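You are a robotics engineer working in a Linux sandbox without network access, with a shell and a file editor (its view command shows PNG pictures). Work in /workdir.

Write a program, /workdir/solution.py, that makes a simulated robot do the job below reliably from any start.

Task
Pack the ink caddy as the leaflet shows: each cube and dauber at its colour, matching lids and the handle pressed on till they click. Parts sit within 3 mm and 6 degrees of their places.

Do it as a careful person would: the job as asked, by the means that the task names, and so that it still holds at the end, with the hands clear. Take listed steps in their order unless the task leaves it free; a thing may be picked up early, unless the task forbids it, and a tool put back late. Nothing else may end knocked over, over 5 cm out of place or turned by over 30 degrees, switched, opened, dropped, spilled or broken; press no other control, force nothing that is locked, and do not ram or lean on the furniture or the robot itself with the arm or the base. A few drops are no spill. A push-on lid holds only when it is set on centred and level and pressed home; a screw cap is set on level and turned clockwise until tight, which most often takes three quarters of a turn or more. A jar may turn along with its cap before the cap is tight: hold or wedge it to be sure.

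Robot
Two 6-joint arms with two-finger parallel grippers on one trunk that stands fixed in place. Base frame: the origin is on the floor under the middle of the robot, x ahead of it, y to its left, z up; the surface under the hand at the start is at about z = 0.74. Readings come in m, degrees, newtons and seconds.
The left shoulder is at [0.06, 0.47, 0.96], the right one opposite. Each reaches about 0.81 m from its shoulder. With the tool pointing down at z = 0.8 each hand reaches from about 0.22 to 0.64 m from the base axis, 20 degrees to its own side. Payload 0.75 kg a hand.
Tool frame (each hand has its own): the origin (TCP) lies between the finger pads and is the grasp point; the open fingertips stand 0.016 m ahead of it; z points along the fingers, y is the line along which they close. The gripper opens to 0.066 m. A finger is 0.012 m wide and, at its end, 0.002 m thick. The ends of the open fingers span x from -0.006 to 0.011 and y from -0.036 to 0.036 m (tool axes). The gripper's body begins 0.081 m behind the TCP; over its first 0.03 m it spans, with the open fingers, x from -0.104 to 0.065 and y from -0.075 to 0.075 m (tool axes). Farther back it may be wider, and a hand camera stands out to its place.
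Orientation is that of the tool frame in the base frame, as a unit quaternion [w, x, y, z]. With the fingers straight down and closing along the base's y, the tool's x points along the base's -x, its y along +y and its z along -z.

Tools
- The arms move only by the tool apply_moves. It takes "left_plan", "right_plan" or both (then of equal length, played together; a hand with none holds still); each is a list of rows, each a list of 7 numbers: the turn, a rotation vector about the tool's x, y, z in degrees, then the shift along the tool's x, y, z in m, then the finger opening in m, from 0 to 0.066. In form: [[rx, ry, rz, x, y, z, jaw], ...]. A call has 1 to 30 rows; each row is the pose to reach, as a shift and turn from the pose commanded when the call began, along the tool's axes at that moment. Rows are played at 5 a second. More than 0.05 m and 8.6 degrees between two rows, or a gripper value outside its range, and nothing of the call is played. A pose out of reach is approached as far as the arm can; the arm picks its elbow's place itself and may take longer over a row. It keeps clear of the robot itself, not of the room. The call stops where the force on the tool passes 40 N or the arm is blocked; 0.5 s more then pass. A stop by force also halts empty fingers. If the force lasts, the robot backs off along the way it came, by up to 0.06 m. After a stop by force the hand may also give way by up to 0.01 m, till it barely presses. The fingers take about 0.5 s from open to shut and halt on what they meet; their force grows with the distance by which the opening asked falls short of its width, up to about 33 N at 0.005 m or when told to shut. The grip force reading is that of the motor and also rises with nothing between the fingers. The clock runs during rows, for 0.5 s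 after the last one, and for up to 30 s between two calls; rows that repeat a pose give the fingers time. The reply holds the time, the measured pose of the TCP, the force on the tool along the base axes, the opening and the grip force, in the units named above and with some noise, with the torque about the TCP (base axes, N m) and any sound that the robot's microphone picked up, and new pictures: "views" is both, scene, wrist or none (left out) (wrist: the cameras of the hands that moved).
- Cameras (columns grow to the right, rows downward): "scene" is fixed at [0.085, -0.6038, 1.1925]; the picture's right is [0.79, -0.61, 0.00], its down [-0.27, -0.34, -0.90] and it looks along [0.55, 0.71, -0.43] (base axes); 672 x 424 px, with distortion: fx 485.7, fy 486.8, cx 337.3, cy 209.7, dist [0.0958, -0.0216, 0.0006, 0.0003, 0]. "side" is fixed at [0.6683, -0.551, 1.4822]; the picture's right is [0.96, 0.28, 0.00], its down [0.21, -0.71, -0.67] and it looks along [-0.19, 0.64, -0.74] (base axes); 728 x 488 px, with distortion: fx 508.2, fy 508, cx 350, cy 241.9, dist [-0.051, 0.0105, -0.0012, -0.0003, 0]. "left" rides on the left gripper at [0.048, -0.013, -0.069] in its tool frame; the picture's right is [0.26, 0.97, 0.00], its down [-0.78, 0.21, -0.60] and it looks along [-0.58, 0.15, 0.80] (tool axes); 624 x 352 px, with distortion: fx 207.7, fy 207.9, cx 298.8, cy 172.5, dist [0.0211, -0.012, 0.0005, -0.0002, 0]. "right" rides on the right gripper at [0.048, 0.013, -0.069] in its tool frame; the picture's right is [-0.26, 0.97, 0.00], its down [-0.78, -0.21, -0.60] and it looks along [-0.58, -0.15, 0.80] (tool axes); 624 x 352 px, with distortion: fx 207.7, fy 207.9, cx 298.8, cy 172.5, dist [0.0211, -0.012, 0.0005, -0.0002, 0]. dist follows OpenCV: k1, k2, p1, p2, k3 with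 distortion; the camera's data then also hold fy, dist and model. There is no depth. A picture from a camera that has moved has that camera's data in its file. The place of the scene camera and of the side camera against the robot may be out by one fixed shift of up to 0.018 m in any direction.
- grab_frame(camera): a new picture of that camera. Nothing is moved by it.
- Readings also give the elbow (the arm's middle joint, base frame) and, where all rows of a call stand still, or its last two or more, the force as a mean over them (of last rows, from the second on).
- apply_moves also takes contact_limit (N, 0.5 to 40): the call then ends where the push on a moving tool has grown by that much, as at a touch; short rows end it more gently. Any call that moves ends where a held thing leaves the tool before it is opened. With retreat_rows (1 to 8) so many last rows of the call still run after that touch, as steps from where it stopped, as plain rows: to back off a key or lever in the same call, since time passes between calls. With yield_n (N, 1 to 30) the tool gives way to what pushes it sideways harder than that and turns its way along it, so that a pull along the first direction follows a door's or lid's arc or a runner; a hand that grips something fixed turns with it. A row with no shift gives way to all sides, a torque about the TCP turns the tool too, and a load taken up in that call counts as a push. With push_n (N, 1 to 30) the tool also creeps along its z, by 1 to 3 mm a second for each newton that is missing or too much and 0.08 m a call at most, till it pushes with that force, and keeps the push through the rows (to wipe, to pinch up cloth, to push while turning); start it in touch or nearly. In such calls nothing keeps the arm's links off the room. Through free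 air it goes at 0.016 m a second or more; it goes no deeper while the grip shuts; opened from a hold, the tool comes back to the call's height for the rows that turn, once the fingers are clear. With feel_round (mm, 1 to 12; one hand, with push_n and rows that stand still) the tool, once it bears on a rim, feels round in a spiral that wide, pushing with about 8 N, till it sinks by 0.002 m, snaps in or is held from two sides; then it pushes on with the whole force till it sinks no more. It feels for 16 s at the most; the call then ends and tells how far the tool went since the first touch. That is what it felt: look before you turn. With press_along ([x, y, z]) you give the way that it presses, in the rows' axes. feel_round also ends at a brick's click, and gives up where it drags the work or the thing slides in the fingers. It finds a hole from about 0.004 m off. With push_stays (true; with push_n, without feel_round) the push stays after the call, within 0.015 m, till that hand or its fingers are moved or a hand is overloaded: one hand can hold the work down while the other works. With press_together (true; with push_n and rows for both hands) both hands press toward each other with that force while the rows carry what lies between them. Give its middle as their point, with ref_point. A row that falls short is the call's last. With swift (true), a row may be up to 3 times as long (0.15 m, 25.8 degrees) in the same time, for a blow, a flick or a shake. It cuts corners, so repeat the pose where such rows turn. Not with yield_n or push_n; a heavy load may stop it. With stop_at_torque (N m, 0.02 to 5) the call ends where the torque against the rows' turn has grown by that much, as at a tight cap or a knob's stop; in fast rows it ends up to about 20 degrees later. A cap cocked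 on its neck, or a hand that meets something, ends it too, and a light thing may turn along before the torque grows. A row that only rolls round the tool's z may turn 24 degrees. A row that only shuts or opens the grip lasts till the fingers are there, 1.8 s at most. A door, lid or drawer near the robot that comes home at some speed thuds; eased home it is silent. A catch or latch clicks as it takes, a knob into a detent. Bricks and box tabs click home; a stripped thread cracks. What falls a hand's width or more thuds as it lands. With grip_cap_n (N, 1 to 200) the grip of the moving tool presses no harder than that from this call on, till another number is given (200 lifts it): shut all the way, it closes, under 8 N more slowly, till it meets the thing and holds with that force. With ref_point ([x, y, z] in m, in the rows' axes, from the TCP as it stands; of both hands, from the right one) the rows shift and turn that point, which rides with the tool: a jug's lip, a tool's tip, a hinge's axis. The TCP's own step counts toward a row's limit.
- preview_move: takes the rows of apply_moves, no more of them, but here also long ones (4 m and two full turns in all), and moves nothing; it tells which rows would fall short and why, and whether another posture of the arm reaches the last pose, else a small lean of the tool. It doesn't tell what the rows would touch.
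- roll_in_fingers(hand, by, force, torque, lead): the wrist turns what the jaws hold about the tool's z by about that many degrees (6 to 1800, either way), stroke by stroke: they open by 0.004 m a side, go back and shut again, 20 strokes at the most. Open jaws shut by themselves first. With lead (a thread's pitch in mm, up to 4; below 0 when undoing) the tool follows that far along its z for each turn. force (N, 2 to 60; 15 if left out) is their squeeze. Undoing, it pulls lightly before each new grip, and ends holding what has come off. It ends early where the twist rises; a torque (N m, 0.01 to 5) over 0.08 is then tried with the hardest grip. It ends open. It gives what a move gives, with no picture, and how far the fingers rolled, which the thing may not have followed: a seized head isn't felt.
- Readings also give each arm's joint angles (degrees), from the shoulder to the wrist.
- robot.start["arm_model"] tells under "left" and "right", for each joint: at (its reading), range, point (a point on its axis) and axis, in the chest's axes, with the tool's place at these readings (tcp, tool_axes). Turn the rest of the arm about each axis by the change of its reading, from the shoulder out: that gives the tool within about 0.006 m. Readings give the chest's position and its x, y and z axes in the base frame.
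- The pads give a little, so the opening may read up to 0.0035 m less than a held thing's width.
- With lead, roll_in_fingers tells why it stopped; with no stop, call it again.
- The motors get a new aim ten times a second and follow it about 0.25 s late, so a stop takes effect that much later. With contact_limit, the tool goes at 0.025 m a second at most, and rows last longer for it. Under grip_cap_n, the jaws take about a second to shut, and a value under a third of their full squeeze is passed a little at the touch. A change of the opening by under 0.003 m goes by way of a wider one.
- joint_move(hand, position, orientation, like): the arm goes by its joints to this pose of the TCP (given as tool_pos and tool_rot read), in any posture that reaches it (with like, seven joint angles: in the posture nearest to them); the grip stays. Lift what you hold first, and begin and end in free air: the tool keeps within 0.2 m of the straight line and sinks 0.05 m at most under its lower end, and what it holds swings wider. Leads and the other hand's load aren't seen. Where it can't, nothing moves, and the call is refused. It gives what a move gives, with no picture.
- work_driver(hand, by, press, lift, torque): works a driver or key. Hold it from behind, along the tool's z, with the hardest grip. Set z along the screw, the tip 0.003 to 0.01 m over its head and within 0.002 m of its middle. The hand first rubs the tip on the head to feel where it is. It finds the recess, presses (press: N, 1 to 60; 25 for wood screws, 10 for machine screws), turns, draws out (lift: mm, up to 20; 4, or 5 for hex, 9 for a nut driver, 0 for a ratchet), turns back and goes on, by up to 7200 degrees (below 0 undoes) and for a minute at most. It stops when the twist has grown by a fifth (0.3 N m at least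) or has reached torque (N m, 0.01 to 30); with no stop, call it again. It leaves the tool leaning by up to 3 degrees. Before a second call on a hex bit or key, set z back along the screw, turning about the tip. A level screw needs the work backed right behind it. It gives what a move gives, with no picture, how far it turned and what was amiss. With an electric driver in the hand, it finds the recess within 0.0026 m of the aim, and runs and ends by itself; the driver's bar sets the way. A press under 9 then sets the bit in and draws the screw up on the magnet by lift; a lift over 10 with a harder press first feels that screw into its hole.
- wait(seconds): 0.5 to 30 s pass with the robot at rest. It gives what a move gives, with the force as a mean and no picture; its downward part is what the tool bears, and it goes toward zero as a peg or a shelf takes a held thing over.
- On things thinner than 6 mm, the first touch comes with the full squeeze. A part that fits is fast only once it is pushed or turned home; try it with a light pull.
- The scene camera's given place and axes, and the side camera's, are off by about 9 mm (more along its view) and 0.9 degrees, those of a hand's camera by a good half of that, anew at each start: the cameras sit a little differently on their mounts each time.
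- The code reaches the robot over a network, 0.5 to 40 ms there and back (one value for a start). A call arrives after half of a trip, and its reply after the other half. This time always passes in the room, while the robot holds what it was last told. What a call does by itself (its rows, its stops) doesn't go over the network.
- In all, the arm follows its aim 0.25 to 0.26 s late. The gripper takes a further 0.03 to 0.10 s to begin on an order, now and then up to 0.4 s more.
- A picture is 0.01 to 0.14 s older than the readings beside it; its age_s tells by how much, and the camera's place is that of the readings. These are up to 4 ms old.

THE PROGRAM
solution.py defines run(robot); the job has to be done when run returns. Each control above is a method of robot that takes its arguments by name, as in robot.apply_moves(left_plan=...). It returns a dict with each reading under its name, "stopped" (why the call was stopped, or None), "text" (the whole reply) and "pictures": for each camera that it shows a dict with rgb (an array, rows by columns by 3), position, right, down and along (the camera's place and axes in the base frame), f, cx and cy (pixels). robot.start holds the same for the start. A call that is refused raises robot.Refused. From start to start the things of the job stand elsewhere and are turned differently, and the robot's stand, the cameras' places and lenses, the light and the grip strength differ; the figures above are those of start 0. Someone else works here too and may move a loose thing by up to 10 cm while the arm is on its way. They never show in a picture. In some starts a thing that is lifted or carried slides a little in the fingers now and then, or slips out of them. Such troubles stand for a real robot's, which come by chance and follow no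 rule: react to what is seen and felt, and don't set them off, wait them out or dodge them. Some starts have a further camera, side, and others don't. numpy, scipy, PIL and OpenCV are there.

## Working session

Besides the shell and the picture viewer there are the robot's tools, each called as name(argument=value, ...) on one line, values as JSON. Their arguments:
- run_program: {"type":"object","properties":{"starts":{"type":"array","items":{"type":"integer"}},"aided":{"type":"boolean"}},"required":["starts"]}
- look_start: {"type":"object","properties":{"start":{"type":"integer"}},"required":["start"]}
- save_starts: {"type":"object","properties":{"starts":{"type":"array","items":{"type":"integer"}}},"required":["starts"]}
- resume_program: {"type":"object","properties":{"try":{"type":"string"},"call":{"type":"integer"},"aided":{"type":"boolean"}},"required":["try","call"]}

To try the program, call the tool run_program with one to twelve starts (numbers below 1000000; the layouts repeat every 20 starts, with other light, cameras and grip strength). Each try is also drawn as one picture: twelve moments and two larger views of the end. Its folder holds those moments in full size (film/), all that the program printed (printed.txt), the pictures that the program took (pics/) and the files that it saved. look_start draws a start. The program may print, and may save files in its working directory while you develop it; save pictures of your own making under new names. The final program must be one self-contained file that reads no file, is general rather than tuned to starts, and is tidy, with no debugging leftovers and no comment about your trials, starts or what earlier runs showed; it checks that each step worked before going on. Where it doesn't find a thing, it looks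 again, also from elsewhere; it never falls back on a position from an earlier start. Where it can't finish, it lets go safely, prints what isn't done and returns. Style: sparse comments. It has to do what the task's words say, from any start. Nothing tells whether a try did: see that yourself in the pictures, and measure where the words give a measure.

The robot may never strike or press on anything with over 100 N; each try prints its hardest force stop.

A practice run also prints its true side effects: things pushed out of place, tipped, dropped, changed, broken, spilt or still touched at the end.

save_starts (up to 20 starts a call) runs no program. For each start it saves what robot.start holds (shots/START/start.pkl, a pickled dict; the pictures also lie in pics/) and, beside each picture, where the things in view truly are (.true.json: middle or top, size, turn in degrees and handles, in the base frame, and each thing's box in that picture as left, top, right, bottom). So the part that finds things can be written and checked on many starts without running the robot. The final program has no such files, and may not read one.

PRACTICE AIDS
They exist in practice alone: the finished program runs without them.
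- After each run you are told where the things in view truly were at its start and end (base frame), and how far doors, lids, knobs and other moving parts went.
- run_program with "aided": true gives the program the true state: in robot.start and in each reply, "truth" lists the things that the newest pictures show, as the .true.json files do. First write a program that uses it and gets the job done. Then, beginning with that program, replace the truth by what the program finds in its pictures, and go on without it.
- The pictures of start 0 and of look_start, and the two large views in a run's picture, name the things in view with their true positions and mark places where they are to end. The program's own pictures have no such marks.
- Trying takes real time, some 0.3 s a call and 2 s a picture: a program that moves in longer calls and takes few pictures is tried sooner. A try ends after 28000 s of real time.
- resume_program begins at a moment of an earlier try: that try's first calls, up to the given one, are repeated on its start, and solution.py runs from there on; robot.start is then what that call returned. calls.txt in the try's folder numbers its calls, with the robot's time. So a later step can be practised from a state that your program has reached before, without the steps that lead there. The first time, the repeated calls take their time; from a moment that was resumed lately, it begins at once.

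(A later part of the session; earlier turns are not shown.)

```bash
cd /workdir && cat src/c_caddy.py src/d_hand.py src/f_parts.py
```

```text
# ---------------------------------------------------------------- the caddy

PITCH, DECK, SPINE, POCKET_FLOOR = 56 * MM, 20 * MM, 32 * MM, 14 * MM
SLOTS = [(column, row) for row in (1, -1) for column in (-1, 0, 1)]
CADDY_BOXES = [block(100, 82, 0, 20), block(98, 29, 20, 32)]


def pocket(slot, height=POCKET_FLOOR):
    return np.array([slot[0] * PITCH, slot[1] * 51 * MM, height])


def colour_bar(slot):
    return np.array([slot[0] * PITCH, slot[1] * 74.5 * MM, DECK])


def hole(slot, height=SPINE):
    return np.array([slot[0] * PITCH, slot[1] * 15 * MM, height])


def caddy_marks():
    rows = []
    for slot in SLOTS:
        rows += [square_edges(pocket(slot, DECK), 17.1 * MM, 17.1 * MM, DARK, 5), circle_edge(hole(slot), 11.3 * MM, DARK)]
        for s in (-1, 1):
            middle = colour_bar(slot) + s * 3.5 * MM * Y
            rows += [line_edge(middle - 13 * MM * X, middle + 13 * MM * X, -s * Y, DARK, 4),
                     edge_rows(colour_bar(slot) + s * 14.9 * MM * X, Y, -s * X, DARK)]
    for s in (-1, 1):
        rows += [square_edges(np.array([s * 87 * MM, 0, SPINE]), 5.25 * MM, 7.25 * MM, DARK, 2),
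                 line_edge((-0.09, s * 0.08, DECK), (0.09, s * 0.08, DECK), s * Y, DARK, 14)]
        rows += [line_edge((s * 0.098, t * 0.035, DECK), (s * 0.098, t * 0.075, DECK), s * X, DARK, 4) for t in (-1, 1)]
    return np.vstack(rows)


CADDY_MARKS = caddy_marks()


def caddy_edges(eye):
    behind = CADDY_BOXES[1].hides(CADDY_MARKS[:, :3], eye, 1.5 * MM)
    return CADDY_MARKS[~behind | (CADDY_MARKS[:, 2] > DECK + MM)]


def band_pass(image, valid):
    def blur(sigma):
        return cv2.GaussianBlur(image * valid, (0, 0), sigma) / (cv2.GaussianBlur(valid, (0, 0), sigma) + 1e-3)
    return np.tanh(3 * (blur(0.8) - blur(5))) * valid


def caddy_pattern(u, v):
    u, v = abs(u), abs(v)
    across = np.minimum(u, abs(u - PITCH))
    dark = (across < 0.017) & (abs(v - 0.051) < 0.017) | (np.hypot(across, v - 0.015) < 0.011)
    dark |= (across < 0.015) & (abs(v - 0.0745) < 0.0035)
    pattern = np.float32(np.where((u > 0.098) | (v > 0.08), -0.6, -1.0 * dark))
    return band_pass(pattern, np.ones_like(pattern))


def seek_caddy(view, last):
    """Finds the caddy anywhere in a view, turned by no more than a right angle from its last pose."""
    x, y = table_grid(3 * MM)
    pixels = view.project(np.stack([x, y, 0 * x + TABLE + 0.024], -1))
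    image = band_pass(np.log(sample(view.rgb.min(2), pixels) + 12), np.float32(view.usable(pixels)))
    guesses = match_pattern(image, 3 * MM, caddy_pattern, 46, deg(yaw_of(last)) + np.arange(-90, 90, 5))
    fits = [fit_pose([view], caddy_edges, pose, spread(4, 15), (8, 6, 5, 4, 3, 2, 2)) for pose in guesses[:4]]
    return max(fits, key=lambda fit: fit.count)


def caddy_white(view, caddy):
    """The deck's colour in this view, from the spots that are least overexposed."""
    spots = [(u, v, 20) for u in (-88, -28, 28, 88) for v in (-72, -60, -45, 45, 60, 72)] + [(u, 0, 32) for u in (-72, -28, 28, 72)]
    spots = apply(caddy, np.array(spots) * MM)
    colours = sample(view.rgb, view.project(spots))[view.shows(spots)]
    usable = colours[np.argsort(colours.max(1))[:max(6, (colours.max(1) < 245).sum())]]
    return np.median(usable / usable.mean(1, keepdims=True), 0) * np.median(colours.mean(1))


def read_slots(views, caddy):
    """Which slot has which colour, from the bars and rings printed on the caddy."""
    ring = circle_edge(np.zeros(3), 10 * MM, DARK, 8)[:, :3]
    votes = np.zeros((6, 6))
    for view, (i, colour), (j, slot) in itertools.product(views, enumerate(HUES), enumerate(SLOTS)):
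        marks = apply(caddy, np.r_[colour_bar(slot) + np.outer(np.linspace(-10, 10, 8) * MM, X), hole(slot) + ring])
        votes[i, j] += view.has("pale " + colour, view.project(marks)) @ view.shows(marks)
    return {colour: SLOTS[j] for colour, j in zip(HUES, linear_sum_assignment(-votes)[1])}


# ---------------------------------------------------------------- the mats and the leaflet

MAT = 9 * MM
LIGHT = unit([1, 0.5, 0])
RACK, SOCKETS = block(14, 116, 9, 21.3, 70), [block(13.8, 12.1, 9, 24.5, 67.8, y) for y in (-87, 87)]
RACK_HOLES = np.array([(70, y, 21.3) for y in range(-100, 101, 40)]) * MM
LEAFLET = Box(frame(ry(rad(28))) @ shift(0.01, 0, 0.149), (0.014, 0.215, 0.155))


def top_edges(box, contrast, count):
    return square_edges(box.pose[:3, 3] + box.half * Z, *box.half[:2], contrast, count)


class Mat:
    """A felt mat with the wooden holders that are fixed on it."""

    def __init__(self, felt, holders, marks):
        self.felt, self.holders, self.pose = felt, holders, None
        self.marks = np.vstack([top_edges(felt, DARK, 25), *marks])

    def edges(self, eye):
        return self.marks


def both_mats():
    holes = [circle_edge(spot, 8.5 * MM, DARK, 10) for spot in RACK_HOLES]
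    return {"left": Mat(block(91.3, 129.5, -20, 9), [RACK], [top_edges(RACK, LIGHT, 14), *holes]),
            "right": Mat(block(96.5, 130, -20, 9), SOCKETS, [top_edges(box, LIGHT, 5) for box in SOCKETS])}


def against_table(views, name, height):
    """A picture from above that is 1 where the views show this colour and -1 where they show the table."""
    x, y = table_grid(4 * MM)
    total, count = 0, 0.5
    for view in views:
        pixels = view.project(np.stack([x, y, 0 * x + TABLE + height], -1))
        table, free = view.has("table", pixels), view.usable(pixels)
        total, count = total + free * (view.has(name, pixels) * (1 - table) - table), count + free
    return total / count


def seek_mat(views, hand):
    def pattern(u, v):
        outside = np.maximum(abs(u) - 0.094, abs(v) - 0.13)
        return -np.sign(outside) * (abs(outside) < 0.02)
    image = against_table(views, "felt", MAT) * (SIDE[hand] * table_grid(4 * MM)[1] > 0)
    return match_pattern(image, 4 * MM, pattern, 45, np.arange(-44, 45, 2))[0]


def seek_leaflet(views):
    def pattern(u, v):
        return np.where((u > 0) & (abs(v) < 0.21), 1, -1) * (abs(u) < 0.016) * (abs(v) < 0.226)
    return match_pattern(against_table(views, "paper", 0), 4 * MM, pattern, 60, np.arange(-30, 31, 1.5))[0]


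# ---------------------------------------------------------------- the gripper

OPEN = 0.066
TIP = np.array([3.5, 0, 16]) * MM
WEDGE = np.array([[-1.5, 0, 16], [8.5, 0, 16], [8.5, 1.8, 16], [-1.5, 1.8, 16], [-27, 7.2, -55], [19, 7, -50],
                  [19.5, 26.5, -39], [-27, 25, -55]]) * MM
KNUCKLE = np.array([[22.5 + 7.6 * np.cos(a), y, -52.3 + 7.6 * np.sin(a)]
                    for a in rad(range(0, 360, 20)) for y in (6.8, 24.5)]) * MM
ROOT = np.array([[x, y, z] for x, z in ((23, -50), (23, -76), (-25, -58), (-10, -76)) for y in (6.8, 24.5)]) * MM


def on_finger(points, side, opening):
    return (np.asarray(points) + Y * opening / 2) * [1, side, 1]


def shell(low, high, step):
    """Points on the sides and the front of a box, given in millimetres."""
    ticks = [np.linspace(a, b, int((b - a) / by) + 2) for a, b, by in zip(low, high, (step, step, 40))]
    points = np.stack(np.meshgrid(*ticks), -1).reshape(-1, 3)
    return points[((points == low) | (points == high))[:, :2].any(1) | (points[:, 2] == high[2])] * MM


RIBS = np.r_[WEDGE[:4], [WEDGE[2:4].mean(0)]], np.r_[WEDGE[4:], [WEDGE[6:].mean(0)]]
FINGER = np.vstack([*(RIBS[0] + share * (RIBS[1] - RIBS[0]) for share in np.linspace(0, 1, 9) ** 1.4), KNUCKLE[::5], ROOT])
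# the finger rail, the bracket, the camera and the wrist, each with a margin
BODY = np.vstack([shell((-30, -79, -105), (30, 79, -72), 16), shell((-108, -31, -115), (-40, 31, -77), 16),
                  shell((38, -30, -90), (70, 30, -56), 16), shell((-36, -36, -235), (36, 36, -125), 40)])


def gripper(opening):
    return np.vstack([on_finger(FINGER, 1, opening), on_finger(FINGER, -1, opening), BODY])


def upward(tool):
    """The steepest way out between the fingers."""
    return unit(Z - tool[..., 2:3, 1] * tool[..., :3, 1])


def finger_edges(opening):
    rows = []
    for side in (1, -1):
        far, near, outer, far_root, near_root = on_finger(np.r_[WEDGE[:3], [[-0.0234, 0.00615, -0.045],
                                                                           [0.01664, 0.0203, -0.025]]], side, opening)
        rows += [line_edge(far, far_root, [1, side, 0], DARK, 24), line_edge(outer, near_root, [-1, -side, 0], DARK, 14),
                 line_edge(far + MM * X, near - MM * X, -Z, DARK, 3)]
    return np.vstack(rows)


def paint(view, points, margin):
    """Takes the outline of points, given in the camera's frame, out of the usable picture."""
    corners = np.clip(view.pixels(points), -5000, 5000)
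    hull = cv2.convexHull(corners.round().astype(np.int32))
    cv2.fillConvexPoly(view.free, hull, 0)
    cv2.polylines(view.free, [hull], True, 0, 2 * margin + 1)


def hide_fingers(view, mount):
    for side in (1, -1):
        for piece, margin in ((WEDGE, 2), (KNUCKLE, 4), (ROOT, 6)):
            paint(view, apply(inv(mount), on_finger(piece, side, view.opening)), margin)


def fit_fingers(view, hand):
    """The tool's pose in the camera's frame, from the outline of the empty fingers."""
    edges, nominal = finger_edges(view.opening), inv(nominal_mount(hand))
    view.pose = np.eye(4)
    best = Fit(nominal)
    for step in sorted(itertools.product((0, -8 * MM, 8 * MM), repeat=3), key=norm):
        fit = fit_pose([view], lambda eye: edges, nominal @ shift(*step), spread(0.6, 5), (16, 12, 8, 5, 3, 2, 2), prior=nominal)
        best = max(best, fit, key=lambda f: f.share)
        if best.share > 0.88:
            break
    return best


# ---------------------------------------------------------------- the parts

def chroma(rgb):
    rgb = np.asarray(rgb, float)
    return rgb - rgb.mean(-1, keepdims=True)


PALETTE = {"red": (190, 45, 55), "orange": (220, 120, 45), "yellow": (220, 190, 45),
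           "green": (70, 145, 65), "blue": (55, 120, 200), "purple": (120, 65, 170)}
TINT = {colour: unit(chroma(rgb)) for colour, rgb in PALETTE.items()}
WOOD, WALNUT = unit(chroma((200, 160, 115))), unit((-0.2, -0.7, -0.7))
FACES = np.array([X, Y, -X, -Y])


def stack_edges(eye, levels, contrast, corner=0.0):
    """Outline of a convex stack of squares, each given by its half width and height in millimetres."""
    half, z = np.array(levels).T * MM
    sides = [(FACES @ eye - half[i]) * (z[i + 1] - z[i]) + (eye[2] - z[i]) * (half[i] - half[i + 1]) > 0
             for i in range(len(z) - 1)]
    front = np.array([np.full(4, eye[2] < z[0]), *sides, np.full(4, eye[2] > z[-1])])
    rows = []
    for k, i in itertools.product(range(4), range(len(z))):
        out, along = FACES[k], FACES[(k + 1) % 4]
        if front[i, k] != front[i + 1, k]:
            middle, end = out * half[i] + z[i] * Z, along * (half[i] - corner)
            rows.append(line_edge(middle - end, middle + end, unit(z.mean() * Z - middle), contrast, 7))
        if i and front[i, k] != front[i, (k + 1) % 4]:
            a, b = [(out + along) * (half[j] - corner) + z[j] * Z for j in (i - 1, i)]
            aside = unit(np.cross(Z, eye - a))
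            aside *= np.sign(aside @ a)
            rows.append(line_edge(a + aside * corner, b + aside * corner, -aside, contrast, int(1 + (b - a)[2] / 0.0045)))
    return np.vstack(rows)


def box_edges(eye, box, contrast, counts):
    """Outline of an upright box, with so many samples on its edges along x, y and z."""
    centre, half, axes = box.pose[:3, 3], box.half, np.eye(3)
    rows = [np.zeros((0, 12))]
    for k, s, t in itertools.product(range(3), (1, -1), (1, -1)):
        i, j = (k + 1) % 3, (k + 2) % 3
        if counts[k] and (s * (eye - centre)[i] > half[i]) != (t * (eye - centre)[j] > half[j]):
            out, end = s * half[i] * axes[i] + t * half[j] * axes[j], half[k] * axes[k]
            rows.append(line_edge(centre + out - end, centre + out + end, -unit(out), contrast, counts[k]))
    return np.vstack(rows)


def rod_edges(eye, radius, heights, contrast):
    toward, swing = np.arctan2(eye[1], eye[0]), np.arccos(min(radius / np.hypot(*eye[:2]), 1))
    outs = [np.array([np.cos(a), np.sin(a), 0]) for a in (toward - swing, toward + swing)]
    return np.vstack([edge_rows(out * radius + np.outer(heights, Z), Z, -out, contrast) for out in outs])


def arc_edges(eye, radius, height, inward, contrast, angles=(-50, -25, 0, 25, 50)):
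    a = np.arctan2(eye[1], eye[0]) + rad(angles)
    out = np.c_[np.cos(a), np.sin(a), 0 * a]
    return edge_rows(out * radius + height * Z, np.cross(Z, out), inward, contrast)


def dome_edges(eye, radius, bottom, top, contrast):
    size = np.array([radius, radius, top - bottom])
    sight = (eye - bottom * Z) / size
    way, distance = unit(sight), norm(sight)
    across, a = unit(np.cross(way, Z)), rad(np.arange(0, 181, 18))[:, None]
    ball = way / distance + np.sqrt(max(1 - distance ** -2, 0)) * (np.cos(a) * across + np.sin(a) * np.cross(across, way))
    points, normals = ball * size + bottom * Z, unit(ball / size)
    return edge_rows(points, unit(np.cross(normals, eye - points)), -normals, contrast)


def face_spots(half, height, ticks):
    """Points and normals on the four sides of a square prism, given in millimetres."""
    return np.array([[*(out * half + np.cross(Z, out) * tick + height * Z) * MM, *out] for out in FACES for tick in ticks])


def plate_spots(height, up, ticks):
    return np.array([[x * MM, y * MM, height * MM, 0, 0, up] for x in ticks for y in ticks])


def ring_spots(radius, height, rise=0):
    out = -circle_edge(np.zeros(3), 1, DARK, 8)[:, 6:9]
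    return np.c_[(out * radius + height * Z) * MM, out * np.cos(rad(rise)) + Z * np.sin(rad(rise))]


def tilted(tilts, headings, spins):
    return np.array([rz(rad(h)) @ ry(rad(t)) @ rz(rad(s)) for t in tilts for h in headings for s in spins])


SPINS, COMPASS, PITCHES = range(0, 90, 15), range(0, 360, 15), np.arange(-180, 180, 7.5)


class Part:
    """A thing to pack. Its frame has z up from the middle of its foot.

    pinch: where the fingertips go (x, z in millimetres) for a tool pitched so far from the part's axis
    depth: how far it sinks into its place; marking: where else the caddy bears its colour
    presses: the forces to try until it clicks
    skin: spots on its surface, by their colour
    attitudes: how it may lie, in groups; mishaps: how else, once it has been handled
    """

    sides, round, clicks, presses, pitches, looseness = 4, False, False, [], (-10, 38), 1
    attitudes, mishaps = [tilted([0], [0], COMPASS)], []

    def __init__(self, colour=None):
        self.colour, self.shade, self.tint = colour, colour, TINT.get(colour)
        self.pose = self.place = self.marking = None
        self.lost, self.packed, self.handled, self.moves = True, False, False, 0
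        self.spins = frame(rz(np.arange(self.sides) * 2 * np.pi / self.sides))
        x, z = (np.interp(abs(PITCHES), list(self.pinch), values) * MM for values in zip(*self.pinch.values()))
        self.crust = np.vstack([box.crust(6 * MM) for box in self.boxes])
        self.grasps = pointing(np.c_[x * np.sign(PITCHES), 0 * x, z], 0, PITCHES) @ shift(*-TIP)

    def __str__(self):
        return " ".join(filter(None, (self.colour, type(self).__name__.lower())))

    @property
    def middle(self):
        return apply(self.pose, self.height / 2 * Z)

    def bright_edges(self, eye):
        """The edges that no shadow can imitate."""
        return self.edges(eye)

    def fit(self, views, pose, pivot, sigma, screens=()):
        """Fits the part's pose, which may shift and turn about the pivot's axes by some sigma."""
        inside = inv(pivot) @ pose

        def placed(model):
            return lambda eye: edges_at(inside, model(apply(inv(inside), eye)))
        rough = fit_pose(views, placed(self.bright_edges), pivot, 2 * sigma, (6, 4, 3, 2), screens)
        fine = fit_pose(views, placed(self.edges), rough.pose, sigma, (2, 2), screens, pivot)
        return Fit(fine.pose @ inside, np.sqrt(rough.share * fine.share), fine.count, hidden=fine.hidden)

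    def fit_held(self, view, tool, hold):
        """How the part sits between the fingertips, in which it may have slid and turned."""
        best, lead = Fit(hold), -np.inf
        for sunk, angle in itertools.product((0, 3.5, -3.5, 7, -7, 10.5, -10.5), (0, 12, -12, 26, -26)):
            start = shift(*TIP - sunk * MM * unit(tool[2, :3] * [1, 0, 1])) @ frame(ry(rad(angle))) @ shift(*-TIP) @ hold
            odds = abs(sunk) / 120 + abs(angle) / 200
            if 1 - odds > lead:
                fit = self.fit([view], tool @ start, tool @ shift(*TIP), spread([1.5, 6, 1.5], [2.5, 0.7, 2.5]))
                if fit.share - odds > lead:
                    best, lead = Fit(inv(tool) @ fit.pose, fit.share), fit.share - odds
        return best

    def aside(self, caddy, tool):
        """How far beside its place it hovers, to show against the caddy's white."""
        return 12 * MM * tool[:3, 0]

    def solids(self, pose):
        return [box.placed(pose) for box in self.boxes]

    def like(self, pose, other):
        """Of the poses that look the same as this one, the nearest to the other."""
        R = pose[:3, :3].T @ other[:3, :3]
        spin = np.arctan2(R[1, 0] - R[0, 1], R[0, 0] + R[1, 1])
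        return pose @ frame(rz(spin if self.round else spin - wrap(spin, 2 * np.pi / self.sides)))

    def rests(self, spot):
        """Poses in which the part can be put down at a spot, upright or on its side."""
        turns = np.r_[tilted([0], [0], range(0, 360 // self.sides, 30)), tilted([90], range(0, 360, 30), [0])]
        middles = spot - np.outer(apply(frame(turns), self.hull - self.height / 2 * Z)[..., 2].min(1), Z)
        return frame(turns, middles - turns[..., 2] * self.height / 2)


class Cube(Part):
    width, height, depth = 33 * MM, 20 * MM, 6 * MM
    pinch = {0: (0, 7.8), 45: (0, 11), 135: (0, 11), 180: (0, 5)}
    boxes = [block(16.5, 16.5, 0, 13.2), block(14, 14, 13.2, 19.7)]
    hull = np.vstack([box.corners for box in boxes])
    painted = tinged = boxes[1]
    skin = {None: np.r_[plate_spots(19.7, 1, (-9, 0, 9)), face_spots(14, 15.5, (-7, 7))],
            "black": np.r_[face_spots(16.5, 9.5, (-11, 0, 11)), plate_spots(0, -1, (-10, 0, 10))]}
    attitudes = [tilted([0], [0], SPINS), tilted([20], range(0, 360, 30), SPINS), tilted([90], COMPASS, [0])]
    mishaps = [tilted([45], range(0, 360, 30), SPINS), tilted([180], [0], SPINS)]

    def bright_edges(self, eye):
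        pad = stack_edges(eye, [(14.05, 13.2), (14.05, 16.4), (12.1, 19.7)], self.tint)
        return pad[~block(16, 16, 0, 12.5).hides(pad[:, :3], eye)]

    def edges(self, eye):
        body = stack_edges(eye, [(16.4, 0), (16.5, 13.2)], DARK)
        return np.vstack([body[~block(14, 14, 13.2, 17).hides(body[:, :3], eye, 1.5 * MM)], self.bright_edges(eye)])

    def way_in(self, corner):
        """One corner dips into the pocket and slides to its walls; then the cube is levelled."""
        def tipped(along, up, tilt):
            pivot = corner * self.width / 2
            return frame(turn(np.cross(Z, corner) * rad(tilt)), pivot + (corner * along + Z * up) * MM) @ shift(*-pivot)
        return [(tipped(-2, 10, 5), 0 * Z), (tipped(-2, 3, 5), -5 * Z), (tipped(1.5, 3, 5), 0.5 * corner - 5 * Z),
                (tipped(1, 0, 0), 0.5 * corner - 6 * Z), (shift(), -8 * Z)]


class Lid(Part):
    width, height, depth, clicks, presses = 33.3 * MM, 10.6 * MM, 5.3 * MM, True, [15]
    pinch = {0: (0, 2.4), 45: (0, 5.8), 135: (0, 5.8), 180: (0, 8.2)}
    boxes = [block(16.4, 16.4, 0, 10.6)]
    hull = boxes[0].corners
    painted = tinged = boxes[0]
    skin = {None: np.r_[plate_spots(10.6, 1, (-12.5, 12.5)), ring_spots(13.5, 10.6, 90), face_spots(16.4, 5, (-10, 0, 10)),
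                        plate_spots(0, -1, (-10, 0, 10))],
            "white": ring_spots(7.5, 10.6, 90)}
    attitudes = [tilted([0], [0], SPINS), tilted([18], range(0, 360, 30), SPINS), tilted([180], [0], SPINS)]
    mishaps = [tilted([45], range(0, 360, 30), SPINS), tilted([90], COMPASS, [0]), tilted([155], range(0, 360, 30), SPINS)]

    def __init__(self, colour):
        super().__init__(colour)
        self.shade = "pale " + colour

    def edges(self, eye):
        outline = stack_edges(eye, [(16.4, 0), (16.4, 10.6)], self.tint, 2.3 * MM)
        if eye[2] < self.height + 0.15 * norm(eye):
            return outline
        return np.vstack([outline, circle_edge(self.height * Z, 10 * MM, unit(-self.tint - 0.7 * DARK))])

    def way_in(self, corner):
        return [(shift(z=8 * MM), 0 * Z), (shift(z=-MM), -3 * Z), (shift(z=-MM), -10 * Z)]


class Dauber(Part):
    width, height, depth, sides, round = 16 * MM, 48 * MM, 12 * MM, 24, True
    pinch = {0: (0, 30), 30: (0.5, 30), 45: (1.5, 30), 90: (5, 26), 135: (1.5, 20), 180: (0, 18)}
    boxes = [block(7.3, 7.3, 0, 47)]
    hull = np.r_[ring_spots(7.8, 0), ring_spots(7.8, 42), ring_spots(3, 48)][:, :3]
    painted, tinged = block(7, 7, 29, 47), boxes[0]
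    skin = {None: np.r_[plate_spots(48, 1, [0]), ring_spots(4.5, 46, 55), ring_spots(7.6, 41, 10), ring_spots(7.8, 32.5)],
            "wood": np.vstack([ring_spots(7.8, height) for height in (3, 10, 17, 24)])}
    attitudes = [tilted([0], [0], [0]), tilted([90], COMPASS, [0]), tilted([66], COMPASS, [0])]
    mishaps = [tilted([45], range(0, 360, 30), [0]), tilted([115], COMPASS, [0])]

    def edges(self, eye):
        endwise = abs(unit(eye - self.height / 2 * Z)[2])
        paint, wood = unit(self.tint - 0.6 * WOOD), unit(WOOD + 0.5 * endwise * DARK)
        body = np.linspace(3, 26, 1 + int(8 * np.sqrt(1 - endwise ** 2))) * MM
        return np.vstack([rod_edges(eye, 7.7 * MM, body, wood), rod_edges(eye, 7.8 * MM, [32 * MM], self.tint),
                          dome_edges(eye, 7.7 * MM, 41 * MM, 48 * MM, self.tint), arc_edges(eye, 7.8 * MM, 29 * MM, Z, paint),
                          arc_edges(eye, 7.5 * MM * np.sign(eye[2]), 0.5 * MM, Z, wood)])

    def aside(self, caddy, tool):
        return (-24 if self.place[0, 3] > 0 else 24) * MM * caddy[:3, 0]

    def way_in(self, corner):
        return [(shift(z=16 * MM), 0 * Z), (shift(z=7 * MM), 0 * Z), (shift(), -3 * Z)]


class Handle(Part):
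    width, height, depth, sides, clicks, presses, pitches = 16 * MM, 91 * MM, 12 * MM, 2, True, [14, 18, 22], (-16, 23)
    pinch = {0: (0, 77), 30: (0, 79)}
    boxes = [block(91.5, 7.5, 72, 90.5), block(4.7, 6.8, 0, 72, 87), block(4.7, 6.8, 0, 72, -87)]
    hull = np.vstack([box.corners for box in boxes])
    painted = tinged = boxes[0]
    looseness = np.array([0.2, 0.2, 0.2, 1, 1, 1])
    skin = {None: np.array([[x * MM, y * 7.5 * MM, (90.5 if y == 0 else 81) * MM, 0, y, y == 0]
                            for x in range(-84, 85, 14) for y in (-1, 0, 1)])}

    def __init__(self):
        super().__init__()
        self.shade = "walnut"

    def edges(self, eye):
        rows = []
        for box, counts in zip(self.boxes, [(30, 3, 3), (0, 0, 14), (0, 0, 14)]):
            edges = box_edges(eye, box, WALNUT, counts)
            for other in self.boxes:
                if other is not box:
                    edges = edges[~other.hides(edges[:, :3], eye, 1.5 * MM)]
            rows.append(edges)
        return np.vstack(rows)

    def aside(self, caddy, tool):
        return np.zeros(3)

    def way_in(self, corner):
        return [(shift(z=16 * MM), 0 * Z), (shift(z=10 * MM), -4 * Z), (shift(z=6 * MM), -10 * Z), (shift(), -10 * Z)]
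```

```bash
cd /workdir && cat rec.py ev.py z3.py y4.py mk.sh; ls runs | tail -30; ls runs/026_start39
```

```text
# ---------------------------------------------------------------- development only
import pickle, time, os, traceback, sys
np.set_printoptions(precision=1, suppress=True, linewidth=200)
LOG, EVENTS, CFG = open("log.txt", "w"), open("events.pkl", "wb"), {}
if os.path.exists("/workdir/cfg.py"):
    exec(open("/workdir/cfg.py").read(), CFG)


class Recorder:
    def __init__(self, robot):
        self.robot, self.start, self.Refused, self.calls, self.t, self.truth = robot, robot.start, robot.Refused, 0, 0, {}
        self.note(robot.start)

    def note(self, reply):
        self.t = reply.get("t", self.t)
        self.truth = {t["name"].replace("ink ", ""): t for t in reply.get("truth") or []} or self.truth
        if reply.get("heard") or reply.get("stopped"):
            log("   HEARD", reply.get("heard"), "STOP", reply.get("stopped"))

    def __getattr__(self, name):
        if name.startswith("__"):

        def call(**options):
            self.calls += 1
            if self.calls > CFG.get("most", 850):
                raise RuntimeError("dev cut-off")
            try:
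                reply = getattr(self.robot, name)(**options)
            except self.Refused as refusal:
                log("REFUSED", name, str(refusal)[:200])
                raise
            self.note(reply)
            return reply
        return call


def log(*a):
    print(f"{REC.calls:4d} {REC.t:6.1f} {time.process_time():5.0f}", *a, file=LOG, flush=True)


def show(T):
    return "None" if T is None else f"{T[:3, 3] * 1e3}{deg(turn_of(T[:3, :3]))}"


def snapshot():
    s = JOB.scene
    return dict(cal={k: v for k, v in JOB.calibration.__dict__.items()}, caddy=s.caddy, leaflet=s.leaflet, mats={h: m.pose for h, m in s.mats.items()},
                parts=[{k: getattr(p, k) for k in ("pose", "place", "lost", "packed", "moves", "handled")} for p in s.parts],
                arms={h: {k: (str(v) if k == "load" and v else v) for k, v in a.__dict__.items() if k not in ("robot", "calibration", "reply")} for h, a in JOB.arms.items()},
                known=JOB.caddy_known, arm=JOB.arm and JOB.arm.hand)


def event(kind, **data):
    state = snapshot()
    if kind != "advance":
        state["cal"] = {k: v for k, v in state["cal"].items() if k != "sightings"}
    pickle.dump(dict(kind=kind, call=REC.calls, state=state, truth=REC.truth, **data), EVENTS)
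    EVENTS.flush()


def spy(cls, name, before=None, after=None):
    inner = getattr(cls, name)

    def outer(*a, **k):
        kept = before(*a, **k) if before else None
        result = inner(*a, **k)
        if after:
            after(kept, result, *a, **k)
        return result
    setattr(cls, name, outer)


def off_truth(part, pose):
    t = REC.truth.get(str(part))
    if t is None or pose is None:
        return ""
    return f"err {(apply(pose, part.height / 2 * Z) - t['centre']) * 1e3} tilt {tilt_of(pose):.0f}/{t['tilt']}"


def after_look(_, view, arm):
    view.call = REC.calls
    event("look", hand=arm.hand, q=view.q, opening=view.opening, by=sys._getframe(2).f_code.co_name)


def after_fit(_, fit, views, model, pose, *a, **k):
    by = sys._getframe(2).f_code.co_name
    if by in ("sight_caddy",) or by == "follow_caddy" and (fit.share < 0.75 or fit.count < 35 or apart(pose, fit.pose)[0] > 0.003):
        log("    fit", by, f"{fit.share:.2f} {fit.count:.0f}", show(inv(pose) @ fit.pose))


def after_part_fit(_, fit, part, views, pose, *a):
    if sys._getframe(2).f_code.co_name == "seated" and (sys._getframe(4).f_code.co_name not in ("inspect", "<dictcomp>") or fit.share < .4 or apart(pose, fit.pose)[0] > .002):
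        log("    seatfit", part, f"{fit.share:.2f}", show(inv(pose) @ fit.pose))


def after_held(_, fit, part, view, tool, hold):
    log("    held", f"{fit.share:.2f}", show(inv(shift(*TIP)) @ fit.pose @ inv(hold) @ shift(*TIP)))


def after_refit(_, result, scene, part, guess, views, within):
    if sys._getframe(2).f_code.co_name == "pick":
        log("    close", f"{result[1]:.2f}", show(inv(guess) @ result[0]), off_truth(part, result[0]))


def after_update(old, _, scene, view, focus):
    log("    update", "LOST" if focus.lost else "", show(inv(old[str(focus)]) @ focus.pose), off_truth(focus, focus.pose),
        [f"{p} moved {norm(apply(old[str(p)], p.height / 2 * Z) - p.middle) * 1e3:.0f}" for p in scene.parts
         if p.pose is not None and old[str(p)] is not None and norm(apply(old[str(p)], p.height / 2 * Z) - p.middle) > 0.006])


def after_work(_, __, arm, stages, *a):
    if sys._getframe(2).f_code.co_name == "insert":
        goal = sys._getframe(2).f_locals["goal"]
        log("    work", show(inv(goal) @ arm.pose @ arm.hold), arm.reply[arm.hand + "_contact_force"])
    else:
        log("    work miss", (arm.pose - stages[-1][0])[:3, 3] * 1e3, arm.reply[arm.hand + "_contact_force"])


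def before_transfer(job, part, move):
    lean = lambda T: deg(np.arctan2(-T[2, 0], -T[2, 2]))
    g = part.grasps[move.pitch]
    log("  move", part, move.hand, "pitch", PITCHES[move.pitch], f"open {move.opening * 1e3:.0f} from", part.middle * 1e3, f"tilt {tilt_of(part.pose):.0f} lean {lean(move.source @ g):.0f}",
        "PACK" if move.packs else f"to {move.target[:3, 3] * 1e3} tilt {tilt_of(move.target):.0f}", f"lean {lean(move.target @ g):.0f}")


def before_advance(job, part):
    log("advance", part, part.moves, "caddy", job.scene.caddy[:2, 3] * 1e3)
    event("advance", part=str(part))


def after_survey(_, __, job):
    for p in job.scene.parts:
        log("  ", p, "LOST" if p.lost else f"{p.middle * 1e3} {tilt_of(p.pose):.0f}")


def after_solve(_, __, cal):
    res = np.array([twist_of(inv(cal.tool(h, q) @ cal.mounts[h] @ seen) @ cal.pose_of(m)) * [57, 57, 57, 1e3, 1e3, 1e3] for h, q, seen, w, m in cal.sightings])
    log("  solve", len(res), "rms", np.sqrt((res ** 2).mean(0)), "max", abs(res).max(0))


spy(Arm, "look", after=after_look)
spy(Arm, "work", after=after_work)
spy(Arm, "settle", after=lambda _, __, arm, T: log("    settled", (arm.pose - T)[:3, 3] * 1e3))
spy(Arm, "grip", after=lambda _, __, arm, opening: opening or log("    gripped", arm.opening))
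spy(Scene, "trace", after=after_refit)
spy(Scene, "update", lambda scene, view, focus: {str(p): p.pose for p in scene.parts}, after_update)
spy(Job, "transfer", before_transfer)
spy(Job, "advance", before_advance)
spy(Job, "survey", after=after_survey)
spy(Job, "search", after=lambda _, __, job, part: log("  found", part, part.middle * 1e3, off_truth(part, part.pose)))
spy(Scene, "note_packed", after=lambda _, __, scene, part: log("    packed", part, off_truth(part, part.pose)))
spy(Scene, "seated", after=lambda _, r, scene, part, view, caddy: r or log("    not seated", part, r))
spy(Part, "fit", after=after_part_fit)
spy(Part, "fit_held", after=after_held)
spy(Job, "press", lambda job, part: log("  press", part))
spy(Job, "inspect", lambda job: log("inspect"), lambda _, __, job: log("  doubts", [str(p) for p in job.scene.parts if p.lost]))
plain_print = print


def print(*a, **k):
    plain_print(*a, **k)
    if "file" not in k:
        log("  SETBACK", *a)


spy(Job, "locate_caddy", after=lambda _, __, job, guess: log("  caddy", show(job.scene.caddy), REC.truth.get("weighted caddy")))
spy(Calibration, "solve", after=after_solve)
spy(Calibration, "add_fingers", lambda cal, hand, fit: log("  fingers", hand, round(fit.share, 2)))
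plain_fit, plain_run, plain_init = fit_pose, run, Job.__init__


def fit_pose(*a, **k):
    fit = plain_fit(*a, **k)
    after_fit(None, fit, *a, **k)
    return fit


def job_init(job, robot):
    global JOB
    plain_init(job, robot)
    JOB = job
    if CFG.get("resume"):
        folder, call = CFG["resume"]
        with open(f"/workdir/runs/{folder}/events.pkl", "rb") as f:
            while True:
                e = pickle.load(f)
                if e["kind"] == "advance" and e["call"] == call:
                    break
        s, scene = e["state"], job.scene
        job.calibration.__dict__.update(s["cal"])
        scene.caddy, scene.leaflet, job.caddy_known, job.arm = s["caddy"], s["leaflet"], s["known"], job.arms[s["arm"]]
        job.marks = itertools.count(100)
        for h in SIDE:
            scene.mats[h].pose = s["mats"][h]
            job.arms[h].jaw, job.arms[h].clicks = s["arms"][h]["jaw"], s["arms"][h]["clicks"]
        for p, d in zip(scene.parts, s["parts"]):
            p.__dict__.update(d)
            p.moves = 0
            p.marking = CADDY_BOXES[0] if p is scene.handle else block(17, 38, 20, 39, p.place[0, 3] * 1e3, 41 * np.sign(p.place[1, 3]))
        job.survey = lambda: None
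        REC.calls = call + 2
    if "setup" in CFG:
        CFG["setup"](job, globals())


Job.__init__ = job_init


def run(robot):
    global REC
    REC = Recorder.__new__(Recorder)
    REC.__init__(robot)
    try:
        plain_run(REC)
    except Exception:
        log(traceback.format_exc())
        print(traceback.format_exc()[-900:])
    log("end")
# offline loader: Run("022_start20").view(call) -> View, .scene(call) -> Scene as it was
from dv import *
from PIL import Image
import os
class Run:
    def __init__(s,folder):
        s.folder=f'/workdir/runs/{folder}'; s.events=load(s.folder+'/events.pkl')
        s.looks={e['call']:e for e in s.events if e['kind']=='look'}
        grabs=[int(l.split()[0]) for l in open(s.folder+'/calls.txt') if 'grab_frame' in l]
        pics=sorted((f for f in glob.glob(s.folder+'/pics/*.png') if not os.path.basename(f).startswith('000')),key=lambda f:int(os.path.basename(f).split('_')[0]))
        s.pics={c:f[:-4] for c,f in zip(grabs[::-1],pics[::-1])}
    def cal(s,e):
        c=Calibration(); c.__dict__.update(e['state']['cal']); return c
    def view(s,call,cal=None):
        e=s.looks[call]; base=s.pics[call]; assert base.endswith(e['hand'])
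        j=json.load(open(base+'.json')); j['rgb']=np.array(Image.open(base+'.png').convert('RGB'))
        v=View(j,e['hand'],e['q'],e['opening']); c=cal or s.cal(e); c.place(v); hide_fingers(v,c.mounts[v.hand]); v.call=call; return v
    def scene(s,call):
        st=next(e for e in s.events if e['call']>=call)['state']; sc=Scene(); sc.caddy,sc.leaflet=st['caddy'],st['leaflet']
        for h in SIDE: sc.mats[h].pose=st['mats'][h]
        for p,d in zip(sc.parts,st['parts']): p.__dict__.update(d)
        for p in sc.parts:
            if p.marking is None and p.place is not None: p.marking=CADDY_BOXES[0] if p is sc.handle else block(17,38,20,39,p.place[0,3]*1e3,41*np.sign(p.place[1,3]))
        return sc
    def truth(s,call): return s.looks[call]['truth']
def part_of(sc,name): return next(p for p in sc.parts if str(p)==name)
def tile(ims,cols):
    h=max(i.shape[0] for i in ims); w=max(i.shape[1] for i in ims); rows=-(-len(ims)//cols); out=np.zeros((rows*h,cols*w,3),np.uint8)
    for k,i in enumerate(ims): out[k//cols*h:k//cols*h+i.shape[0],k%cols*w:k%cols*w+i.shape[1]]=i
    return out
def label(im,t): cv2.putText(im,str(t),(3,14),0,.5,(0,255,255),1,cv2.LINE_AA); return im
from ev import *
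# z3.py folder calls... : whole views with the believed parts
r=Run(sys.argv[1]); ims=[]
for c in map(int,sys.argv[2:]):
    v=r.view(c); sc=r.scene(c)
    if os.environ.get('FOLLOW'): sc.follow_caddy(v)
    ims.append(label(draw(v,[(p.edges,p.pose) for p in sc.parts if p.pose is not None and not os.environ.get('RAW')],1.5,None,.8),f"{c} {r.looks[c]['by']}"))
cv2.imwrite('v/a.png',tile(ims,2))
from ev import *
# y4.py folder part calls... : crops around the part's true place, with the model at its believed pose
r=Run(sys.argv[1]); name=sys.argv[2]; ims=[]
for c in map(int,sys.argv[3:]):
    v=r.view(c); e=r.looks[c]; sc=r.scene(c+1); p=part_of(sc,name); a=e['state']['arms'][e['hand']]
    T=v.tool@a['hold'] if a['load']==name else p.pose
    t=e['truth'].get(name); at=np.array(t['centre']) if t else apply(T,p.height/2*Z)
    x,y=np.clip(v.project(np.array([at]))[0],(70,70),(554,282))
    ims.append(label(draw(v,[(p.edges,T)] if T is not None else [],3,(y-70,y+70,x-70,x+70),.7),f"{c} {e['by']} {t and t['tilt']}"))
cv2.imwrite('v/a.png',tile(ims,3))
#!/bin/bash
# mk.sh: dev build (with logging);  mk.sh final: the plain program
cd /workdir
if [ "$1" = final ]; then cat src/[a-z]_*.py > solution.py; else cat src/[a-z]_*.py rec.py > solution.py; fi
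python -m py_compile solution.py
024_start22
024_start23
024_start25
024_start27
024_start35
024_start38
025_start20
025_start24
025_start26
025_start28
025_start29
025_start30
025_start31
025_start32
025_start33
025_start34
025_start37
025_start39
026_start20
026_start22
026_start24
026_start25
026_start26
026_start28
026_start29
026_start30
026_start32
026_start34
026_start37
026_start39
calls.txt
events.pkl
film
film.png
log.txt
pics
printed.txt
solution.py
```

```bash
cd /workdir && head -90 runs/026_start39/log.txt | cut -c1-220
```

```text
   4    4.5     1   fingers left 0.95
   6    9.2     1   fingers right 0.97
  10   19.2     2     fit sight_caddy 0.26 69 [3.  0.7 7.5][ 3.9  0.3 -1.4]
  13   32.0     3     fit sight_caddy 0.11 32 [ 3.6  0.9 -3.2][1.7 1.3 2.9]
  15   36.5     4     fit sight_caddy 0.14 39 [ 3.3  1.  -2. ][0.5 0.6 0.1]
  15   36.5     7   solve 4 rms [0.5 0.5 0.1 0.2 0.3 0.8] max [0.9 0.8 0.1 0.3 0.5 1.3]
  15   36.5     8   caddy [500.   72.9 740. ][ 0.  0. 91.] {'name': 'weighted ink caddy', 'centre': [0.502, 0.064, 0.756], 'size': [0.2, 0.164, 0.032], 'yaw': -95.0, 'tilt': 0, 'foot_top_z': [0.74, 0.772]}
  40   81.7    12   solve 5 rms [0.4 0.5 0.1 0.2 0.2 0.7] max [0.9 1.  0.1 0.3 0.5 1.2]
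  58  167.9    77    red cube LOST
  58  167.9    77    orange cube LOST
  58  167.9    77    yellow cube [353.7 242.3 750.1] 0
  58  167.9    77    green cube LOST
  58  167.9    77    blue cube LOST
  58  167.9    77    purple cube [457.7 462.9 757.4] 0
  58  167.9    77    red lid [ 531.5 -350.8  744.4] 0
  58  167.9    77    orange lid LOST
  58  167.9    77    yellow lid LOST
  58  167.9    77    green lid LOST
  58  167.9    77    blue lid LOST
  58  167.9    77    purple lid LOST
  58  167.9    77    red dauber LOST
  58  167.9    77    orange dauber LOST
  58  167.9    77    yellow dauber LOST
  58  167.9    77    green dauber LOST
  58  167.9    77    blue dauber LOST
  58  167.9    77    purple dauber LOST
  58  167.9    77    handle [ 611.4 -211.1  794.5] 0
  58  167.9    77 advance red cube 1 caddy [501.9  70.2]
  64  178.4    78     settled [-1.3  0.7 -2.4]
  65  180.2    78     work miss [ 0.7  1.5 -1.2] [-6.5, 7.7, 7.0]
  67  188.7    78     work miss [6.9 7.1 1.2] [15.0, -4.8, 1.9]
  71  194.5    78     fit sight_caddy 0.89 254 [ 0.4 -3.1  0. ][-0.1 -0.3 -2.1]
  73  198.2    78     fit sight_caddy 0.93 235 [-2.6  2.6 -0.1][-0.2 -0.3 -0.1]
  76  209.9    79     fit sight_caddy 0.80 228 [ -6.4  -1.4 -14.1][1.2 0.2 0.8]
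  78  213.5    79     fit sight_caddy 0.20 51 [-0.4 -3.2 -4. ][-1.1 -0.8 -0.3]
  78  213.5    82   solve 9 rms [ 0.3  0.2  0.1 15.1  0.3  0.3] max [ 0.7  0.6  0.2 44.9  0.6  0.5]
  78  213.5    82   caddy [319.   29.4 740. ][ 0.   0.  89.6] {'name': 'weighted ink caddy', 'centre': [0.333, 0.033, 0.756], 'size': [0.2, 0.164, 0.032], 'yaw': -91.0, 'tilt': 0, 'foot_top_z': [0.74, 0.772]}
  78  213.5    82 advance red cube 2 caddy [319.   29.4]
  83  230.8    85   found red cube [451.7 326.1 760.4] err [-7.3 -6.9  1.4] tilt 0/0
  83  230.8    85   move red cube left pitch 7.5 open 46 from [451.7 326.1 760.4] tilt 0 lean 8 PACK lean 7
  85  234.4    86     update  [ 1.4 -1.4 -1.7][ 0.   0.  -0.4] err [-5.5 -7.6 -0.2] tilt 0/0 []
  87  237.7    87     close 0.00 [0. 0. 0.][0. 0. 0.] err [-25.5  32.4  -0.2] tilt 0/0
  87  237.7    87   SETBACK red cube, it is not as it seemed
  89  240.8    87 advance red cube 3 caddy [319.   29.4]
  93  248.2    89   found red cube [471.3 284.5 758.2] err [-7.7 -8.5 -0.8] tilt 0/0
  93  248.2    89   move red cube left pitch 7.5 open 46 from [471.3 284.5 758.2] tilt 0 lean 7 PACK lean 7
  95  251.4    90     update  [ 0.3 -0.8  0.1][ 0.  -0.   0.2] err [-8.4 -9.  -0.7] tilt 0/0 []
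  97  254.7    91     close 0.90 [ 0.4 -0.2 -0.4][-0.1 -0.1 -0.4] err [-8.4 -9.5 -1.1] tilt 0/0
  99  257.5    91     work miss [ 0.  -0.2 -0.3] [-0.4, 0.1, 0.8]
 100  258.6    91     gripped 0.0321
 103  265.9    91     fit follow_caddy 0.86 82 [-3.3 -1.8  0.2][ 0.2  0.2 -0. ]
 103  265.9    92     held 0.72 [-0.4  0.2  1.4][ 0.1 -0.2 -0.3]
 104  268.3    92     settled [-0.2 -0.1  0. ]
 105  270.1    92     work [ 0.8 -0.3  2. ][-4.7 -4.9  0.2] [2.1, -3.5, 3.0]
 106  273.2    92     work [-1.7  2.3 -1.2][ 0.3  0.2 -0.2] [-6.6, 5.3, 10.1]
 110  277.0    92     seatfit red cube 0.68 [-0.3 -0.6  1.1][ 0.4 -0.2 -0.4]
 110  277.0    92     packed red cube err [-13.1  -6.2   0. ] tilt 0/0
 110  277.0    92 advance orange cube 1 caddy [319.3  27.4]
 114  286.5    94   found orange cube [517.3 373.3 760.8] err [-6.7 -8.7  1.8] tilt 0/0
 114  286.5    94   move orange cube left pitch 7.5 open 46 from [517.3 373.3 760.8] tilt 0 lean 8 PACK lean 7
 116  291.6    97     update  [ 1.4 -1.9 -1.7][-0.  -0.1  0.5] err [-4.5 -8.   0.1] tilt 0/0 []
 118  295.4    97     close 0.92 [-0.3 -0.2 -1.1][ 0. -0.  0.] err [-4.4 -8.3 -1. ] tilt 0/0
 120  298.2    97     work miss [-0.1 -0.7 -0. ] [0.2, 0.1, 1.6]
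 121  299.3    97     gripped 0.0319
 124  307.7    98     held 0.72 [0.  0.1 1.1][-0.2 -0.2  0. ]
 125  310.0    98     settled [ 0.1 -0.1  1.2]
 126  311.9    98     work [0.4 0.1 2.4][-4.8 -4.8 -0.1] [0.1, -2.2, 4.6]
 127  315.1    98     work [-1.1  2.7 -0.8][0.4 0.2 0.1] [-4.8, 6.4, 9.8]
 131  319.1    98     seatfit orange cube 0.79 [-0.6 -0.6  1.2][ 0.3 -0.   0.2]
 131  319.1    98     packed orange cube err [-14.2  -5.6   0. ] tilt 0/0
 131  319.1    98 advance yellow cube 1 caddy [315.8  29.5]
 131  319.1    98   move yellow cube left pitch 7.5 open 46 from [353.7 242.3 750.1] tilt 0 lean 7 PACK lean 7
 133  322.9    99     update  [  0.6 -15.4  -0.3][ 0.   0.1 -4.2] err [-8.4 -6.5 -0.3] tilt 0/0 ['yellow cube moved 15']
 133  322.9    99   SETBACK yellow cube, things are not as they were last seen
 135  326.2    99 advance yellow cube 2 caddy [315.8  29.5]
 135  326.2    99   move yellow cube left pitch 7.5 open 46 from [349.6 227.5 749.7] tilt 0 lean 7 PACK lean 7
 137  328.1    99     update  [-0.9 -0.1  0.1][ 0.   0.  -0.1] err [-9.3 -6.3 -0.2] tilt 0/0 []
 139  329.9    99     close 0.87 [-0.1 -0.2 -0.4][-0. -0.  0.] err [-9.4 -6.5 -0.6] tilt 0/0
 141  332.8    99     work miss [-0.9  0.7 -0.5] [0.0, 0.2, 3.0]
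 142  333.9    99     gripped 0.0318
 145  341.0   100     held 0.70 [-0.8  0.4  1.6][-0.1 -1.5 -0.3]
 147  344.0   101     settled [ 0.1 -0.3  1.1]
 148  346.0   101     work [1.2 0.  1.2][-4.7 -4.9  0.2] [-0.1, 0.5, 4.1]
 149  349.2   101     work [-1.   2.4 -1.6][ 0.6 -0.2  0.1] [-7.3, 11.4, 11.1]
 153  353.2   101     seatfit yellow cube 0.80 [ 0.4 -0.6  0.6][0.1 0.2 0.6]
 153  353.2   101     packed yellow cube err [-15.7  -5.9   0. ] tilt 0/0
 153  353.2   101 advance green cube 1 caddy [311.4  32.3]
 153  353.2   101   move green cube left pitch 7.5 open 46 from [526.1 250.2 758.1] tilt 0 lean 7 PACK lean 7
 155  358.0   102     update  [-0.4 -1.8  0. ][ 0.   0.1 -0.6] err [-8.3 -9.6 -0.9] tilt 0/0 []
 157  360.3   102     close 0.89 [ 0.3 -0.5 -0.2][ 0.  -0.  -0.2] err [ -8.  -10.1  -1. ] tilt 0/0
```

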